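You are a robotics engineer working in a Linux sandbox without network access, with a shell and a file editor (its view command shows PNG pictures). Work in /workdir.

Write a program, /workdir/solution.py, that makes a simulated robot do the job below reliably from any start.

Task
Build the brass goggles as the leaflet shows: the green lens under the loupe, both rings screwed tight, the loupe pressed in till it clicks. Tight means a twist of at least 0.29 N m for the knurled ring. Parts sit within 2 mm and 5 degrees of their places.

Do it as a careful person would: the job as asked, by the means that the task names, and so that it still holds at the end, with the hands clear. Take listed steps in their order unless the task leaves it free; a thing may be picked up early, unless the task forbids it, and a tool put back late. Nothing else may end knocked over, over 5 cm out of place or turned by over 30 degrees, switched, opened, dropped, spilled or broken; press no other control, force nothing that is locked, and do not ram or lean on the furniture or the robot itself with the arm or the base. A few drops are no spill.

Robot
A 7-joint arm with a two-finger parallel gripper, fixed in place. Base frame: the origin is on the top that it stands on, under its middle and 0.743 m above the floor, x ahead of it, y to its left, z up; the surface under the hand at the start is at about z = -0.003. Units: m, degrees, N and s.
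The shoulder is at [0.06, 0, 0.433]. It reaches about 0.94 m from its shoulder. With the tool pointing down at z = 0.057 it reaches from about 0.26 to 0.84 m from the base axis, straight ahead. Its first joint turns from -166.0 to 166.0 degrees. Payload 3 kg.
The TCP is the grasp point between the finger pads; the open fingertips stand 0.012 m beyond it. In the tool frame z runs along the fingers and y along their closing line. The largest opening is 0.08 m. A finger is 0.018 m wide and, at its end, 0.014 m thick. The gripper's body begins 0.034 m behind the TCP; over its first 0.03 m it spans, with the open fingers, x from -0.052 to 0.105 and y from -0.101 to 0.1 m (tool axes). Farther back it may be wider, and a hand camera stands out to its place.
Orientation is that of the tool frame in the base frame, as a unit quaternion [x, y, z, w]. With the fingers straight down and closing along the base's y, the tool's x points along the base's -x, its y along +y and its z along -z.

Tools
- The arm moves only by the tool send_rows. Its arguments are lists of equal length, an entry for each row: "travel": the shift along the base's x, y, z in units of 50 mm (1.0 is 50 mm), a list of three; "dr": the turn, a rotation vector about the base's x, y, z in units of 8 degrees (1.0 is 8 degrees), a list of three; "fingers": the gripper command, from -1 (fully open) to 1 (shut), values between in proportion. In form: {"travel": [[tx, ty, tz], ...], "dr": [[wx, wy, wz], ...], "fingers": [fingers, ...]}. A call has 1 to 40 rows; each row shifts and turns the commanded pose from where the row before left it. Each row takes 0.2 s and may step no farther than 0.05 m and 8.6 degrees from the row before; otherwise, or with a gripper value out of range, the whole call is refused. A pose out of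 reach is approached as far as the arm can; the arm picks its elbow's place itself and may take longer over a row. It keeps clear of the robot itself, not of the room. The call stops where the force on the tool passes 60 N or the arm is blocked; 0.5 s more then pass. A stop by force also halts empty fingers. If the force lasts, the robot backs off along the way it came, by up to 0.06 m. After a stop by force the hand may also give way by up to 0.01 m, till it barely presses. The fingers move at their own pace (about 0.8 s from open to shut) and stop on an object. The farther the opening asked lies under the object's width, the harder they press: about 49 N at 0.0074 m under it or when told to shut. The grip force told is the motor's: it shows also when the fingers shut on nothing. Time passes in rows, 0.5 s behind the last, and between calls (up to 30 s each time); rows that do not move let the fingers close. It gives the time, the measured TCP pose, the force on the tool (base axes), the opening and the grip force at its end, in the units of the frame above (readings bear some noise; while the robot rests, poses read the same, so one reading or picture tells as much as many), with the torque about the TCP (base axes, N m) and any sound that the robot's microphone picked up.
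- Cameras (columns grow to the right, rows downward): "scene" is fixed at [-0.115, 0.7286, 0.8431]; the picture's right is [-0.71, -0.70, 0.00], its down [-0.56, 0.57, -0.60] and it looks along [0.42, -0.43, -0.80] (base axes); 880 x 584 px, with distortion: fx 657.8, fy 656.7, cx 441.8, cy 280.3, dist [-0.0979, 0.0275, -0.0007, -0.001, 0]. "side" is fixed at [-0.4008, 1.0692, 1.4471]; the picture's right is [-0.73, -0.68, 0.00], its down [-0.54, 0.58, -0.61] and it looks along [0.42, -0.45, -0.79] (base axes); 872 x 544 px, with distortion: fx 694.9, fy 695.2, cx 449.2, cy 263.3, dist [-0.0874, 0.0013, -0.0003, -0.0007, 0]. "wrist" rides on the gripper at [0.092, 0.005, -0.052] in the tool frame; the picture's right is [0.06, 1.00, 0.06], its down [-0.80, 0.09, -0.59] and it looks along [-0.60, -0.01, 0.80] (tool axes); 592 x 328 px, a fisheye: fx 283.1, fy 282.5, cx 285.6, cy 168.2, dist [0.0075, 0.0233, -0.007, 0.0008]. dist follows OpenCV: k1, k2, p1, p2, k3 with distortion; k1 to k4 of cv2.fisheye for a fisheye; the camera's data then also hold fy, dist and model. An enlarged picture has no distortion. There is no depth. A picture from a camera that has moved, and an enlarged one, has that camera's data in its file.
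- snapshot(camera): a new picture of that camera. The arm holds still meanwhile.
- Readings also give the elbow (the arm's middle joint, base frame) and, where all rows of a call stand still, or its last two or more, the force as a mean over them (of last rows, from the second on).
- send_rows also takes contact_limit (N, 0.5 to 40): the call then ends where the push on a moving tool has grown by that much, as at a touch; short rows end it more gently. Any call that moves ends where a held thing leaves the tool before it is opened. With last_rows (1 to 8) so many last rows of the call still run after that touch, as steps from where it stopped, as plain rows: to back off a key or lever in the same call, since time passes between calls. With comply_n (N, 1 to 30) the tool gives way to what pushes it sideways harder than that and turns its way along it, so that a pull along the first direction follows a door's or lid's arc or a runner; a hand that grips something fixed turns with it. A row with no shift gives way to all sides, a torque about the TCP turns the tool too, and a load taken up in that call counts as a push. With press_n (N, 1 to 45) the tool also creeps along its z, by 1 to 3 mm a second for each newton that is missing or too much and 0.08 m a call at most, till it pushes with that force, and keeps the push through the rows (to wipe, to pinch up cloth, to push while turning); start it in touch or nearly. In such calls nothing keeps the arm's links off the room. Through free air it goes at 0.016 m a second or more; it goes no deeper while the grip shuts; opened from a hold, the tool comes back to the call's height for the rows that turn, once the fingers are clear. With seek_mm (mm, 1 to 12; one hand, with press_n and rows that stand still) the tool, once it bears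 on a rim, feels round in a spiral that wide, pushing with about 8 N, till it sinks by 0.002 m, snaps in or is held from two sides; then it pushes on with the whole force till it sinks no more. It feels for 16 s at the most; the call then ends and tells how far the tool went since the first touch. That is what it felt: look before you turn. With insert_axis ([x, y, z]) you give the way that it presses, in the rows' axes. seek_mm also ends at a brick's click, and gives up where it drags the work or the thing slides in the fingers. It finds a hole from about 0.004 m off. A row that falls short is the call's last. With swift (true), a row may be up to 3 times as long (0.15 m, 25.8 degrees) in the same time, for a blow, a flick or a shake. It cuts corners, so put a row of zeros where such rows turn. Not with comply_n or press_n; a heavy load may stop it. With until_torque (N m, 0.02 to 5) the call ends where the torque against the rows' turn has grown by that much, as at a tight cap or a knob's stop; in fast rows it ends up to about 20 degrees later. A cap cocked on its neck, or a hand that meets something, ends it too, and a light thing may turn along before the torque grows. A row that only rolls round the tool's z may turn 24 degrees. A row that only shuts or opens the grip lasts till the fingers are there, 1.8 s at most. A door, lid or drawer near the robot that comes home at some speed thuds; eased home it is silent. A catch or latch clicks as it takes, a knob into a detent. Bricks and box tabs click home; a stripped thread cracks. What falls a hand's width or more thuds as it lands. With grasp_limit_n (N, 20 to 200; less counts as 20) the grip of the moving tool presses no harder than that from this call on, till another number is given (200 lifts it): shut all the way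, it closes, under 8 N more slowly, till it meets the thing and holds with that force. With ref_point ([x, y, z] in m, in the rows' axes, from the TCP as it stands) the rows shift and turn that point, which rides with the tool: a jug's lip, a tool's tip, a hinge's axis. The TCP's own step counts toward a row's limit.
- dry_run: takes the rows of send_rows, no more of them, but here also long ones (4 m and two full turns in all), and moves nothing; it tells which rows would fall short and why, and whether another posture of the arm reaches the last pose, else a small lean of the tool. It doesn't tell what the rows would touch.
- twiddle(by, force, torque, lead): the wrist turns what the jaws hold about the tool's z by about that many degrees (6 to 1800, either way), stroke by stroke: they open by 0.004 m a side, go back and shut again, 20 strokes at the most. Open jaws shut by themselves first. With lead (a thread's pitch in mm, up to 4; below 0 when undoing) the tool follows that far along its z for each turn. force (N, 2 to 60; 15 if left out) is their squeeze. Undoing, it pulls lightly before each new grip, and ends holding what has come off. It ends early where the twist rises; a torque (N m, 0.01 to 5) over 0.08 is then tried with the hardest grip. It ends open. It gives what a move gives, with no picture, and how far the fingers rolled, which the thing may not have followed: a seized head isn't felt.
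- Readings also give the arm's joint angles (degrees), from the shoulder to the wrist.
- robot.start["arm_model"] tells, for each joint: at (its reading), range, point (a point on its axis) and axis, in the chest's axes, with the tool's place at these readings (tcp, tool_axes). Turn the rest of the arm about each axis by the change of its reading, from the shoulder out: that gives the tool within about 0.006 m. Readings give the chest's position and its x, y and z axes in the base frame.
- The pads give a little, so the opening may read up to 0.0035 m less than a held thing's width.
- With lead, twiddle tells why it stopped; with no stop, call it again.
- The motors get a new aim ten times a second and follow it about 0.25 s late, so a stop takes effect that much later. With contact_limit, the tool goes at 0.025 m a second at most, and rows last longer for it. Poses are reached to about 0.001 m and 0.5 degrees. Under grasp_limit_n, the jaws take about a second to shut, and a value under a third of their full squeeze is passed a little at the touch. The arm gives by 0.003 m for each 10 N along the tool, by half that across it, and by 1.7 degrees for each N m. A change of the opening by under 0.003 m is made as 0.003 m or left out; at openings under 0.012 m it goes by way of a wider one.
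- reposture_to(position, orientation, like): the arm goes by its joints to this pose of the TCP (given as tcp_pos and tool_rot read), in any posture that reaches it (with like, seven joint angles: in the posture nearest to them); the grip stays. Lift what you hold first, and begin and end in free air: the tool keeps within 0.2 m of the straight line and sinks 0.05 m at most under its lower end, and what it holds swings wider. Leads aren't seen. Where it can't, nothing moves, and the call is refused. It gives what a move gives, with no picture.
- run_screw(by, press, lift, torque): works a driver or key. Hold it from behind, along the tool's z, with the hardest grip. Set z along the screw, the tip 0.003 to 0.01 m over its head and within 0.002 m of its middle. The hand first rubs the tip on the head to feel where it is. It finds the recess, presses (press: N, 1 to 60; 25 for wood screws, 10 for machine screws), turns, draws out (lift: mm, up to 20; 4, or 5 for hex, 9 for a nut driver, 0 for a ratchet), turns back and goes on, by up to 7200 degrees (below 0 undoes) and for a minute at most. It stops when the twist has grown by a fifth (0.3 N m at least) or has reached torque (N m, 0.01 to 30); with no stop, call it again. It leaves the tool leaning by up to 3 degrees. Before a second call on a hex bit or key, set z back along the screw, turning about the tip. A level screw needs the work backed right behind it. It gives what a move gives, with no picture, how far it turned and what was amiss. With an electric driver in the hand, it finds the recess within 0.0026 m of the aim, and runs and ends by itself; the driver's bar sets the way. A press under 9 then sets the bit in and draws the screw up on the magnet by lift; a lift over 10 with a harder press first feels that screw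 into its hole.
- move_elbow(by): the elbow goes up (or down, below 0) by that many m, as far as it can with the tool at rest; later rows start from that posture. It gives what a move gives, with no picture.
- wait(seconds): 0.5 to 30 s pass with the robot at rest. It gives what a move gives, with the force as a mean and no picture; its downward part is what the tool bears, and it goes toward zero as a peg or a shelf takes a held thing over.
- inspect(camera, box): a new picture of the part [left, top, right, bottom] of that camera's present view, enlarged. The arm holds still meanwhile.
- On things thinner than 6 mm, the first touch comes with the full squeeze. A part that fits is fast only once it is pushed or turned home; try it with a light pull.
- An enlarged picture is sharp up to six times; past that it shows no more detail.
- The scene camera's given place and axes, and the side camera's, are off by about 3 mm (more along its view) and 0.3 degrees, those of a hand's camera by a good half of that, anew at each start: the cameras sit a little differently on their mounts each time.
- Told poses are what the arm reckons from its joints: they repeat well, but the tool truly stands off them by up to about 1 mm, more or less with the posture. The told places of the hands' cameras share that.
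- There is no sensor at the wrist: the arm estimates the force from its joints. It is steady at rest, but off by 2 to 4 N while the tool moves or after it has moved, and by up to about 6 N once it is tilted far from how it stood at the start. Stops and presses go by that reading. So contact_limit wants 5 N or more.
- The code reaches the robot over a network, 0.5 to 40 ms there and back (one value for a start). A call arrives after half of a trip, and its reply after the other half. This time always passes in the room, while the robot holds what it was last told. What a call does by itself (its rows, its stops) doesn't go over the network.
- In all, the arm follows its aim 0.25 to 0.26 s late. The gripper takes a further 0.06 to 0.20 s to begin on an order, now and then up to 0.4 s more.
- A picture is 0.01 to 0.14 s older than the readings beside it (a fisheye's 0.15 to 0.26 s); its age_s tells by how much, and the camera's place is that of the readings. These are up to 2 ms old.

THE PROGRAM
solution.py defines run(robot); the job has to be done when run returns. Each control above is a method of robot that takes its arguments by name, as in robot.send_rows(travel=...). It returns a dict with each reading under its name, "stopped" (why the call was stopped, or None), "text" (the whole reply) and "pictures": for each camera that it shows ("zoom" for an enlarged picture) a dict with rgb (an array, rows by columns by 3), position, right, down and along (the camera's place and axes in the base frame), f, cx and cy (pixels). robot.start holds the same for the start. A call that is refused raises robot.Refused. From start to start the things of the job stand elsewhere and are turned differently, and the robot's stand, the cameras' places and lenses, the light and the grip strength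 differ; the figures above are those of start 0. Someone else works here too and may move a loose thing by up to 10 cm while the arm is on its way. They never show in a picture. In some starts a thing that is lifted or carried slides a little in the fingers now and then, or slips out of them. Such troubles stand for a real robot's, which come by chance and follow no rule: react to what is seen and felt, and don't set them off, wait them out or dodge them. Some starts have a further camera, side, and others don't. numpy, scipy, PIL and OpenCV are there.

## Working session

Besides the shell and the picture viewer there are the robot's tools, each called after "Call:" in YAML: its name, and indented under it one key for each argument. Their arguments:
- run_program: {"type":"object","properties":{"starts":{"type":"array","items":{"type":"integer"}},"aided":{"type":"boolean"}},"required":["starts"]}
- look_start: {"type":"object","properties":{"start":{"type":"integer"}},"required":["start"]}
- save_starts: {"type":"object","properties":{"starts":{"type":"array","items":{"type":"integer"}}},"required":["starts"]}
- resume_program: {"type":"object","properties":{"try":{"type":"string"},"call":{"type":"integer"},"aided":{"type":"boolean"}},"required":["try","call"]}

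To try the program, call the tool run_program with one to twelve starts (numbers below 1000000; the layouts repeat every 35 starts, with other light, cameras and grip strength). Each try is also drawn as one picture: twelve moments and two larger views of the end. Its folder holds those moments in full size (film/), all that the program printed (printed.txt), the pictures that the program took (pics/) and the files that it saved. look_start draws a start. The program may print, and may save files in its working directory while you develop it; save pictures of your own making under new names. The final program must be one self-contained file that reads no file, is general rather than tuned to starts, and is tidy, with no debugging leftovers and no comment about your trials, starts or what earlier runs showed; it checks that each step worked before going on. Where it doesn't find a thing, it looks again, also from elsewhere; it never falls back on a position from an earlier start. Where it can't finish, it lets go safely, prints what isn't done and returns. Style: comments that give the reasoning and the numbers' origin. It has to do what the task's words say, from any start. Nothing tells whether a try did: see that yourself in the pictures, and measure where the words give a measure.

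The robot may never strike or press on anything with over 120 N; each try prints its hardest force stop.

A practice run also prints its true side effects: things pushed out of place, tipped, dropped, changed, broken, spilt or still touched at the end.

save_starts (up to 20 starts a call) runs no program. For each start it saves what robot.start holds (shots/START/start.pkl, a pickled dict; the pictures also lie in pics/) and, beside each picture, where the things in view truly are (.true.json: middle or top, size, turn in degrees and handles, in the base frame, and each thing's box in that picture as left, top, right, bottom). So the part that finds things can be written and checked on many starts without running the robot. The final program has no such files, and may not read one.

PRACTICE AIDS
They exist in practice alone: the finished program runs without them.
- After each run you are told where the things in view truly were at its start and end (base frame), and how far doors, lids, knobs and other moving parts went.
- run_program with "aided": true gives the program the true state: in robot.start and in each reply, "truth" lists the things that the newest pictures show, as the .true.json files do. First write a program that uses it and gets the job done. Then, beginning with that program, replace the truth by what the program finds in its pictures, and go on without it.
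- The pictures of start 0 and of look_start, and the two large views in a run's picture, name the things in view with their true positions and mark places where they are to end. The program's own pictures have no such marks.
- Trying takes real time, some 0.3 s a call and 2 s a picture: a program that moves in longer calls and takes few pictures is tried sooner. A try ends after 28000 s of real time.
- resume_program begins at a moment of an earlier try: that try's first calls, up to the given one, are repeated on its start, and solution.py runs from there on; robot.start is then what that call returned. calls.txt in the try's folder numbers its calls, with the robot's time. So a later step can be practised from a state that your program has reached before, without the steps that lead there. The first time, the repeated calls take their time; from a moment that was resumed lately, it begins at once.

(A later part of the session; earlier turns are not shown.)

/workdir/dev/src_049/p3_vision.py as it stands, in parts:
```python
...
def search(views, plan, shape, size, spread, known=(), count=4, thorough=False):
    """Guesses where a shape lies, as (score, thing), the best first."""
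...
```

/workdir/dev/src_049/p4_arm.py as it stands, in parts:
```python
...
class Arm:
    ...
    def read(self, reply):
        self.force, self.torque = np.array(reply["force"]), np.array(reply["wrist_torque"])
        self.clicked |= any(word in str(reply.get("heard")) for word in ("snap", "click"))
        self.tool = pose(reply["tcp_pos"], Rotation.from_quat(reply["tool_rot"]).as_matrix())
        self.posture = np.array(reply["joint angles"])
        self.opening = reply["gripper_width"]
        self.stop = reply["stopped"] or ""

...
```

```bash
cd /workdir && cat > dev/y8.py <<'E'
import glob,re,sys,collections
cnt=collections.Counter()
for f in sorted(glob.glob('runs/0[2-9]*_start*/out.txt')):
    if int(f[5:8])<22: continue
    L=open(f).read().split('\n'); held=None
    for i,l in enumerate(L):
        m=re.search(r'FIT#\d+ [\d.]+ (.*?) \[',l)
        if m: held=m.group(1)
        m=re.search(r"send t\d+ \[\s*(\S+)\s+(\S+)\s+(\S+)\s*\] r-?0 \{'contact_limit': 7\} p \[(.*?)\].* w([\d.]+)/(\d+)",l)
        if m and int(m.group(6))>10 and -17.6<float(m.group(3))<-10:
            cnt[held,'all']+=1
            if 'TOUCH' in l:
                prev=float(re.search(r'p \[(.*?)\]',L[i-1]).group(1).split()[2]); z=float(m.group(4).split()[2]); short=z-(prev+float(m.group(3)))
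                wig=any('seek_mm' in x for x in L[i:i+14])
                cnt[held,'touch',int(short//2*2),wig]+=1
                if wig: print(f,l[:9],held,'short %.1f'%short,[x[x.index(' p ['):][:200] for x in L[i:i+14] if 'seek_mm' in x][0])
for k in sorted(cnt,key=str): print(k,cnt[k])
E
python dev/y8.py; sed -n 1,221p src/p2_shapes.py
```

```text
runs/022_start147/out.txt 1163 383  loupe short 8.6  p [388.7 254.6  49.9] F [3.2, -2.3, 1.3] Tz -0.16 w45.0/60  {'stopped': 'stopped in row 3: it sank and bears again, or is held from two sides
runs/023_start166/out.txt 1279 420  loupe short 11.5  p [386.7 101.6  48.6] F [6.6, 0.6, 9.9] Tz -0.02 w47.1/35  {'the tool went since the first touch': [0.0002, 0.0007, -0.0003]}
runs/025_start170/out.txt  712 220  loupe short 9.1  p [325.5 124.4  50.4] F [3.7, -0.6, -3.6] Tz -0.34 w45.5/67  {'stopped': 'stopped in row 3: it sank and bears again, or is held from two sides
runs/026_start170/out.txt  134  88  loupe short 8.9  p [325.7 123.6  49.5] F [2.4, -1.8, 0.0] Tz 0.03 w45.4/67  {'stopped': 'stopped in row 3: it sank and bears again, or is held from two sides
runs/027_start304/out.txt 1460 508  loupe short 8.8  p [448.2 -93.9  55.9] F [2.6, -0.9, 1.2] Tz 0.43 w45.0/63  {'stopped': 'stopped in row 3: it sank and bears again, or is held from two sides
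runs/028_start317/out.txt 1333 402  loupe short 11.8  p [-164.9 -439.8   53.2] F [0.9, -0.6, 0.1] Tz -0.07 w48.1/51  {'stopped': 'stopped in row 3: it sank and bears again, or is held from two sides
runs/030_start316/out.txt   53  39  red lens short 5.3  p [318.4 470.1  45.7] F [4.4, 13.9, 5.3] Tz -0.12 w37.7/32  {'the tool went since the first touch': [-0.0022, -0.002, -0.0021]}
runs/031_start320/out.txt 2213 750  loupe short 10.4  p [366.5 111.2  53.3] F [11.0, -4.9, 4.7] Tz 0.31 w51.2/55  {'the tool went since the first touch': [-0.0022, -0.002, 0.0]}
runs/031_start322/out.txt 1287 376  loupe short 10.0  p [387.7 254.3  50.5] F [-0.1, -0.6, 0.8] Tz -0.03 w45.8/50  {'stopped': 'stopped in row 3: it sank and bears again, or is held from two sides
runs/031_start328/out.txt 1512 497  loupe short 8.7  p [397.6  95.2  53.3] F [1.0, 2.7, 3.5] Tz -0.1 w44.1/53  {'stopped': 'stopped in row 3: it sank and bears again, or is held from two sides
runs/049_start341/out.txt  605 249  knurled ring short 9.4  p [277.7 328.8  43. ] F [-1.6, 0.3, 1.3] Tz -0.04 w50.3/34  {'stopped': 'stopped in row 3: it sank and bears again, or is held from two sides
('green lens', 'all') 79
('green lens', 'touch', 0, False) 9
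('green lens', 'touch', 6, False) 1
('knurled ring', 'all') 163
('knurled ring', 'touch', -2, False) 1
('knurled ring', 'touch', 0, False) 41
('knurled ring', 'touch', 12, False) 1
('knurled ring', 'touch', 2, False) 8
('knurled ring', 'touch', 6, False) 1
('knurled ring', 'touch', 8, True) 1
('lens guard', 'all') 161
('lens guard', 'touch', 0, False) 32
('lens guard', 'touch', 2, False) 1
('loupe', 'all') 162
('loupe', 'touch', 0, False) 41
('loupe', 'touch', 10, False) 2
('loupe', 'touch', 10, True) 4
('loupe', 'touch', 2, False) 28
('loupe', 'touch', 6, False) 1
('loupe', 'touch', 8, False) 10
('loupe', 'touch', 8, True) 5
('red lens', 'all') 81
('red lens', 'touch', -2, False) 1
('red lens', 'touch', 0, False) 8
('red lens', 'touch', 2, False) 1
('red lens', 'touch', 4, True) 1
('red lens', 'touch', 6, False) 1

# ---------------------------------------------------------------------------------------
# Shapes. Their figures are in mm, measured in enlarged pictures, for a kit of size 1; all
# the pieces of one kit share a size, which is read off the goggle frame.
# ---------------------------------------------------------------------------------------

# An edge is a list of samples (point, direction, radius). A radius other than 0 marks the
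# flank of a rod, which shows that far to one side of its axis from wherever it is seen.

def circle(radius, z, count, at=(0, 0)):
    angles = np.linspace(0, 2 * np.pi, count, endpoint=False)
    cos, sin, nil = np.cos(angles), np.sin(angles), np.zeros(count)
    return np.c_[at[0] + radius * cos, at[1] + radius * sin, nil + z, -sin, cos, nil, nil]


def segment(start, end, count, radius=0):
    run = np.subtract(end, start)
    points = start + np.outer((np.arange(count) + 0.5) / count, run)
    return np.c_[points, np.tile(np.r_[unit(run), radius], (count, 1))]


def flanks(radius, low, high, count, at=(0, 0)):
    return np.vstack([segment((*at, low), (*at, high), count, side * radius) for side in (-1, 1)])


def corners(half, z, at=(0, 0), angle=0):
    signs = np.array([(1, 1), (-1, 1), (-1, -1), (1, -1)])
    return carried(pose((*at, z)) @ turn(angle * Z), np.c_[signs * half, np.zeros(4)])


def rectangle(half, z, count, at=(0, 0), angle=0):
    ends = corners(half, z, at, angle)
    return np.vstack([segment(ends[k - 1], ends[k], count) for k in range(4)])


class Tube:
    """An upright cylinder, hollow if it has a bore; `bevel` and `mouth` chamfer its top."""

    def __init__(self, low, high, radius, bore=0, at=(0, 0), bevel=0, mouth=0):
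        self.figures = low, high, radius, bore, at, bevel, mouth
        rims = {(radius, low), (radius, high - bevel), (radius - bevel, high)}
        if bore:
            rims |= {(bore, low), (bore, high - mouth), (bore + mouth, high)}
        self.edges = np.vstack([circle(r, z, int(8 + 2.5 * r), at) for r, z in sorted(rims)]
                               + [flanks(radius, low, high - bevel, int(high - low) + 1, at)])

    def distance(self, points):
        low, high, radius, bore, at, bevel, mouth = self.figures
        r, z = length(points[..., :2] - at), points[..., 2]
        across = np.maximum(r - radius, bore - r) if bore else r - radius
        chamfer = np.maximum(r - radius + bevel, bore - r + mouth if bore else -np.inf) + z - high
        return np.maximum(prism_distance(across, z, low, high), chamfer / np.sqrt(2))


class Block:
    """An upright box, turned by `angle`; with a hole it is a square socket."""

    def __init__(self, low, high, half, at=(0, 0), angle=0, hole=0):
        self.figures = low, high, np.array(half), at, turn(angle * Z)[:2, :2], hole
        uprights = zip(corners(half, low, at, angle), corners(half, high, at, angle))
        count = int(min(6 + max(half), 30))
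        edges = [rectangle(half, z, count, at, angle) for z in (low, high)]
        edges += [segment(*ends, int(min(high - low, 8)) + 1) for ends in uprights]
        self.edges = np.vstack(edges + [rectangle(hole, high, count, at, angle)] * bool(hole))

    def distance(self, points):
        low, high, half, at, axes, hole = self.figures
        local = np.abs((points[..., :2] - at) @ axes)
        across = prism_distance(local[..., 0] - half[0], local[..., 1], -half[1], half[1])
        if hole:
            across = np.maximum(across, hole - local.max(-1))
        return prism_distance(across, points[..., 2], low, high)


def prism_distance(across, z, low, high):
    """Signed distance from a prism, given the signed distance from its footprint."""
    along = np.maximum(low - z, z - high)
    outside = np.hypot(np.maximum(across, 0), np.maximum(along, 0))
    return outside + np.minimum(np.maximum(across, along), 0)


class Shape:
    """Solids, a few bold edges by which to search for them, and the height of their middle."""

    def __init__(self, name, middle, solids, outline):
        self.name, self.middle, self.solids = name, middle, solids
        self.outline = np.vstack(outline)
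        self.edges = np.vstack([solid.edges for solid in solids])
        self.extent = length(self.edges[:, :3] - middle * Z).max()
        lattice = middle * Z + self.extent * np.column_stack(grid(*[np.linspace(-1, 1, 25)] * 3))
        self.core = lattice[self.distance(lattice) < -0.7]      # points well inside

    def distance(self, points):
        return np.min([solid.distance(points) for solid in self.solids], 0)


class Thing:
    """A shape of some size at some pose."""

    def __init__(self, shape, place, size):
        self.shape, self.pose, self.size = shape, place, size
        self.scale = size * MM
        self.middle, self.extent = self.point(0, 0, shape.middle), shape.extent * self.scale

    def at(self, place):
        return Thing(self.shape, place, self.size)

    @property
    def tilt(self):
        return angle_between(self.pose[:3, 2], Z)

    def flipped(self):
        return self.at(self.pose @ pose(2 * self.shape.middle * self.scale * Z) @ turn(180 * X))

    def point(self, *local):
        return carried(self.pose, np.multiply(local, self.scale))

    def points(self):
        return carried(self.pose, self.shape.edges[:, :3] * self.scale)

    def local(self, points):
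        return carried(inverse(self.pose), points) / self.scale

    def distance(self, points):
        return self.scale * self.shape.distance(self.local(points))


def lens_shape(name):
    solids = [Tube(1, 16, 19, bore=16.4, bevel=1), Tube(0, 15.2, 16.4)]
    return Shape(name, 8, solids, [circle(18.7, 15.3, 24), flanks(19, 2, 14, 3)])


# The round parts stand on z = 0.
RED_LENS, GREEN_LENS = lens_shape("red lens"), lens_shape("green lens")
GUARD = Shape("lens guard", 5.5,
              [Tube(0, 11, 22.45, bore=19.45, bevel=0.6), Tube(8.5, 11, 9, bore=6.9)],
              [circle(22.3, 10.6, 20), circle(19.45, 11, 20), flanks(22.45, 1, 10, 2)])
SPOKES = np.vstack([segment(inner[:3], outer[:3], 5, side) for side in (-0.9, 0.9)
                    for inner, outer in zip(circle(10, 10, 6), circle(18.5, 10, 6))])
RING = Shape("knurled ring", 9.5,
             [Tube(0, 17.5, 26, bore=23.6), Tube(16.5, 19, 25.25, bore=19.75)],
             [circle(25.6, 18.5, 20), circle(19.75, 19, 20), flanks(26, 2, 16, 3)])
ROUND = (RED_LENS, GREEN_LENS, GUARD, RING)

# The loupe stands on the tip of its square peg and holds its lens out along x.
# By itself it lies on its knob and on the rim of its lens, which is rolled to either side; or
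# it stands on the same two with its peg in the air.
LOUPE_LENGTH, KNOB_RADIUS, PEG_LENGTH, LOUPE_ROLL, HEADSTAND_TILT = 57.5, 6.25, 10.5, 78, 161
LOUPE = Shape("loupe", 36,
              [Tube(39.2, LOUPE_LENGTH, KNOB_RADIUS, bevel=0.8),           # knob
               Tube(12, 39.2, 2.5),                                        # stem
               Block(PEG_LENGTH, 12, (4.3, 4.3), angle=45),                # collar
               Block(0.7, PEG_LENGTH, (2.95, 2.95), angle=45),             # peg
               Block(41, 43.5, (6.5, 1.9), at=(12.3, 0)),                  # arm
               Tube(39.6, 44.6, 12.9, bore=10.9, at=(31.1, 0))],           # rim of the lens
              [flanks(KNOB_RADIUS, 40, 57, 4), flanks(2.5, 13, 39, 4), flanks(3.2, 1, 10, 2)]
              + [circle(5.6, z, 6) for z in (39.2, LOUPE_LENGTH)] + [circle(2.5, 0, 4)]
              + [circle(12.9, z, 10, at=(31.1, 0)) for z in (39.6, 44.6)])

# The frame lies in its jig, whose board is 12 thick; z = 0 is the bench, x runs along the strap.
CUPS = [(38, 0), (-38, 0)]       # the first is the one beside the loupe's socket
LEDGE, CUP_TOP, SOCKET_AT, SOCKET_TOP = 30, 38, (61.45, 23.45), 27.8
BOARD_HALF = (128, 41)
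FRAME = Shape("goggle frame", 28,
              [Tube(17, CUP_TOP, 22.5, bore=19.3, at=cup, mouth=0.85) for cup in CUPS]
              + [Tube(17, LEDGE, 19.3, bore=16.8, at=cup) for cup in CUPS]
              + [Block(12.6, SOCKET_TOP, (6.1, 6.1), at=SOCKET_AT, hole=4)],
              [circle(radius, CUP_TOP, 16, cup) for cup in CUPS for radius in (19.8, 22.5)]
              + [rectangle(BOARD_HALF, 12, 5)]
              + [rectangle(half, SOCKET_TOP, 2, SOCKET_AT) for half in (3.4, 6.1)])
JIG = Shape("jig", 10, [Block(0, 12, BOARD_HALF), Block(12, 20, (48, 31)),      # board, rails,
                        Block(12, 20, (124, 15)), Block(12, 25, (68, 10))],     # strap, lugs
            [rectangle(BOARD_HALF, 12, 5)])

# The loupe's stand: a plate with a square socket in its middle and a post under the lens.
STAND_HALF, STAND_SOCKET_TOP, POST_AT = (43.6, 33.7), 23.8, (-22, -22)
STAND = Shape("loupe stand", 20,
              [Block(0, 12.2, STAND_HALF), Block(12.2, STAND_SOCKET_TOP, (7.3, 7.3), hole=4.3),
               Tube(12.2, 52.1, 6, at=POST_AT)],
              [rectangle(STAND_HALF, 12.2, 5), rectangle(7.3, STAND_SOCKET_TOP, 3),
               circle(6, 52.1, 8, POST_AT), flanks(6, 14, 50, 4, POST_AT)])

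# The raised plate that the robot is bolted to, in the base frame.
PLATE = Thing(Shape("plate", 51, [Block(0, 102, (173, 175))], [rectangle((173, 175), 102, 5)]),
              pose((-0.027, 0.044, 0)), 1)

# A finger's black pad about its own middle, which lies PAD_HALF beyond half the opening.
FULL_OPENING, TIP, PAD_HALF = 0.08, 12 * MM, 4.72
PAD = Shape("pad", 0, [Block(-5.6, 9.6, (8.85, PAD_HALF))], [rectangle((8.85, PAD_HALF), -5.6, 4)])


def balls(radius, xs, ys, zs):
    """Rows of (x, y, z, radius) on a lattice."""
    return np.column_stack(grid(xs, ys, zs, [radius])) * MM


def finger_balls(opening):
    """Balls that fill both fingers, in the tool frame: 18 wide and 14 thick along the pad,
    flaring to 21 by 27 at the root."""
    ys = opening / 2 / MM + np.linspace(0, 14, 5)
    layers = [balls(0, np.linspace(-9, 9, 5), np.r_[ys, -ys], [12])]
    for z in np.linspace(9, -34, 10):
        flare = np.clip((-5 - z) / 25, 0, 1)
        ys = opening / 2 / MM + np.linspace(3, 11 + 13 * flare, 3)
        layers.append(balls(3, np.linspace(-1, 1, 3) * (6 + 1.5 * flare), np.r_[ys, -ys], [z]))
    return np.vstack(layers)


def hand_balls(camera):
    """Balls that fill the rest of the hand, given the camera's place in the tool frame."""
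    x, y, z = camera / MM
    return np.vstack(
        [balls(8, [-11, 0, 11], np.linspace(-94, 94, 21), [-42]),       # body
         balls(23, [0], np.linspace(-80, 80, 11), [-64]),
         balls(30, [0], np.linspace(-75, 75, 9), [-92]),
         balls(8, [-45, -34], [-9, 9], [-56, -68, -80]),                # box on its back
         balls(19, [x - 1], [y - 7, y + 7], [z - 11]),                  # camera
         balls(27, [0], [-62, 62], [-130]),                             # handle and cable
         balls(50, [0], [0], np.linspace(-130, -280, 7))]               # wrist
        + [balls(9, [x - back], [y], [z - 12 - 0.45 * back]) for back in (24, 36, 48)])  # stalk
```

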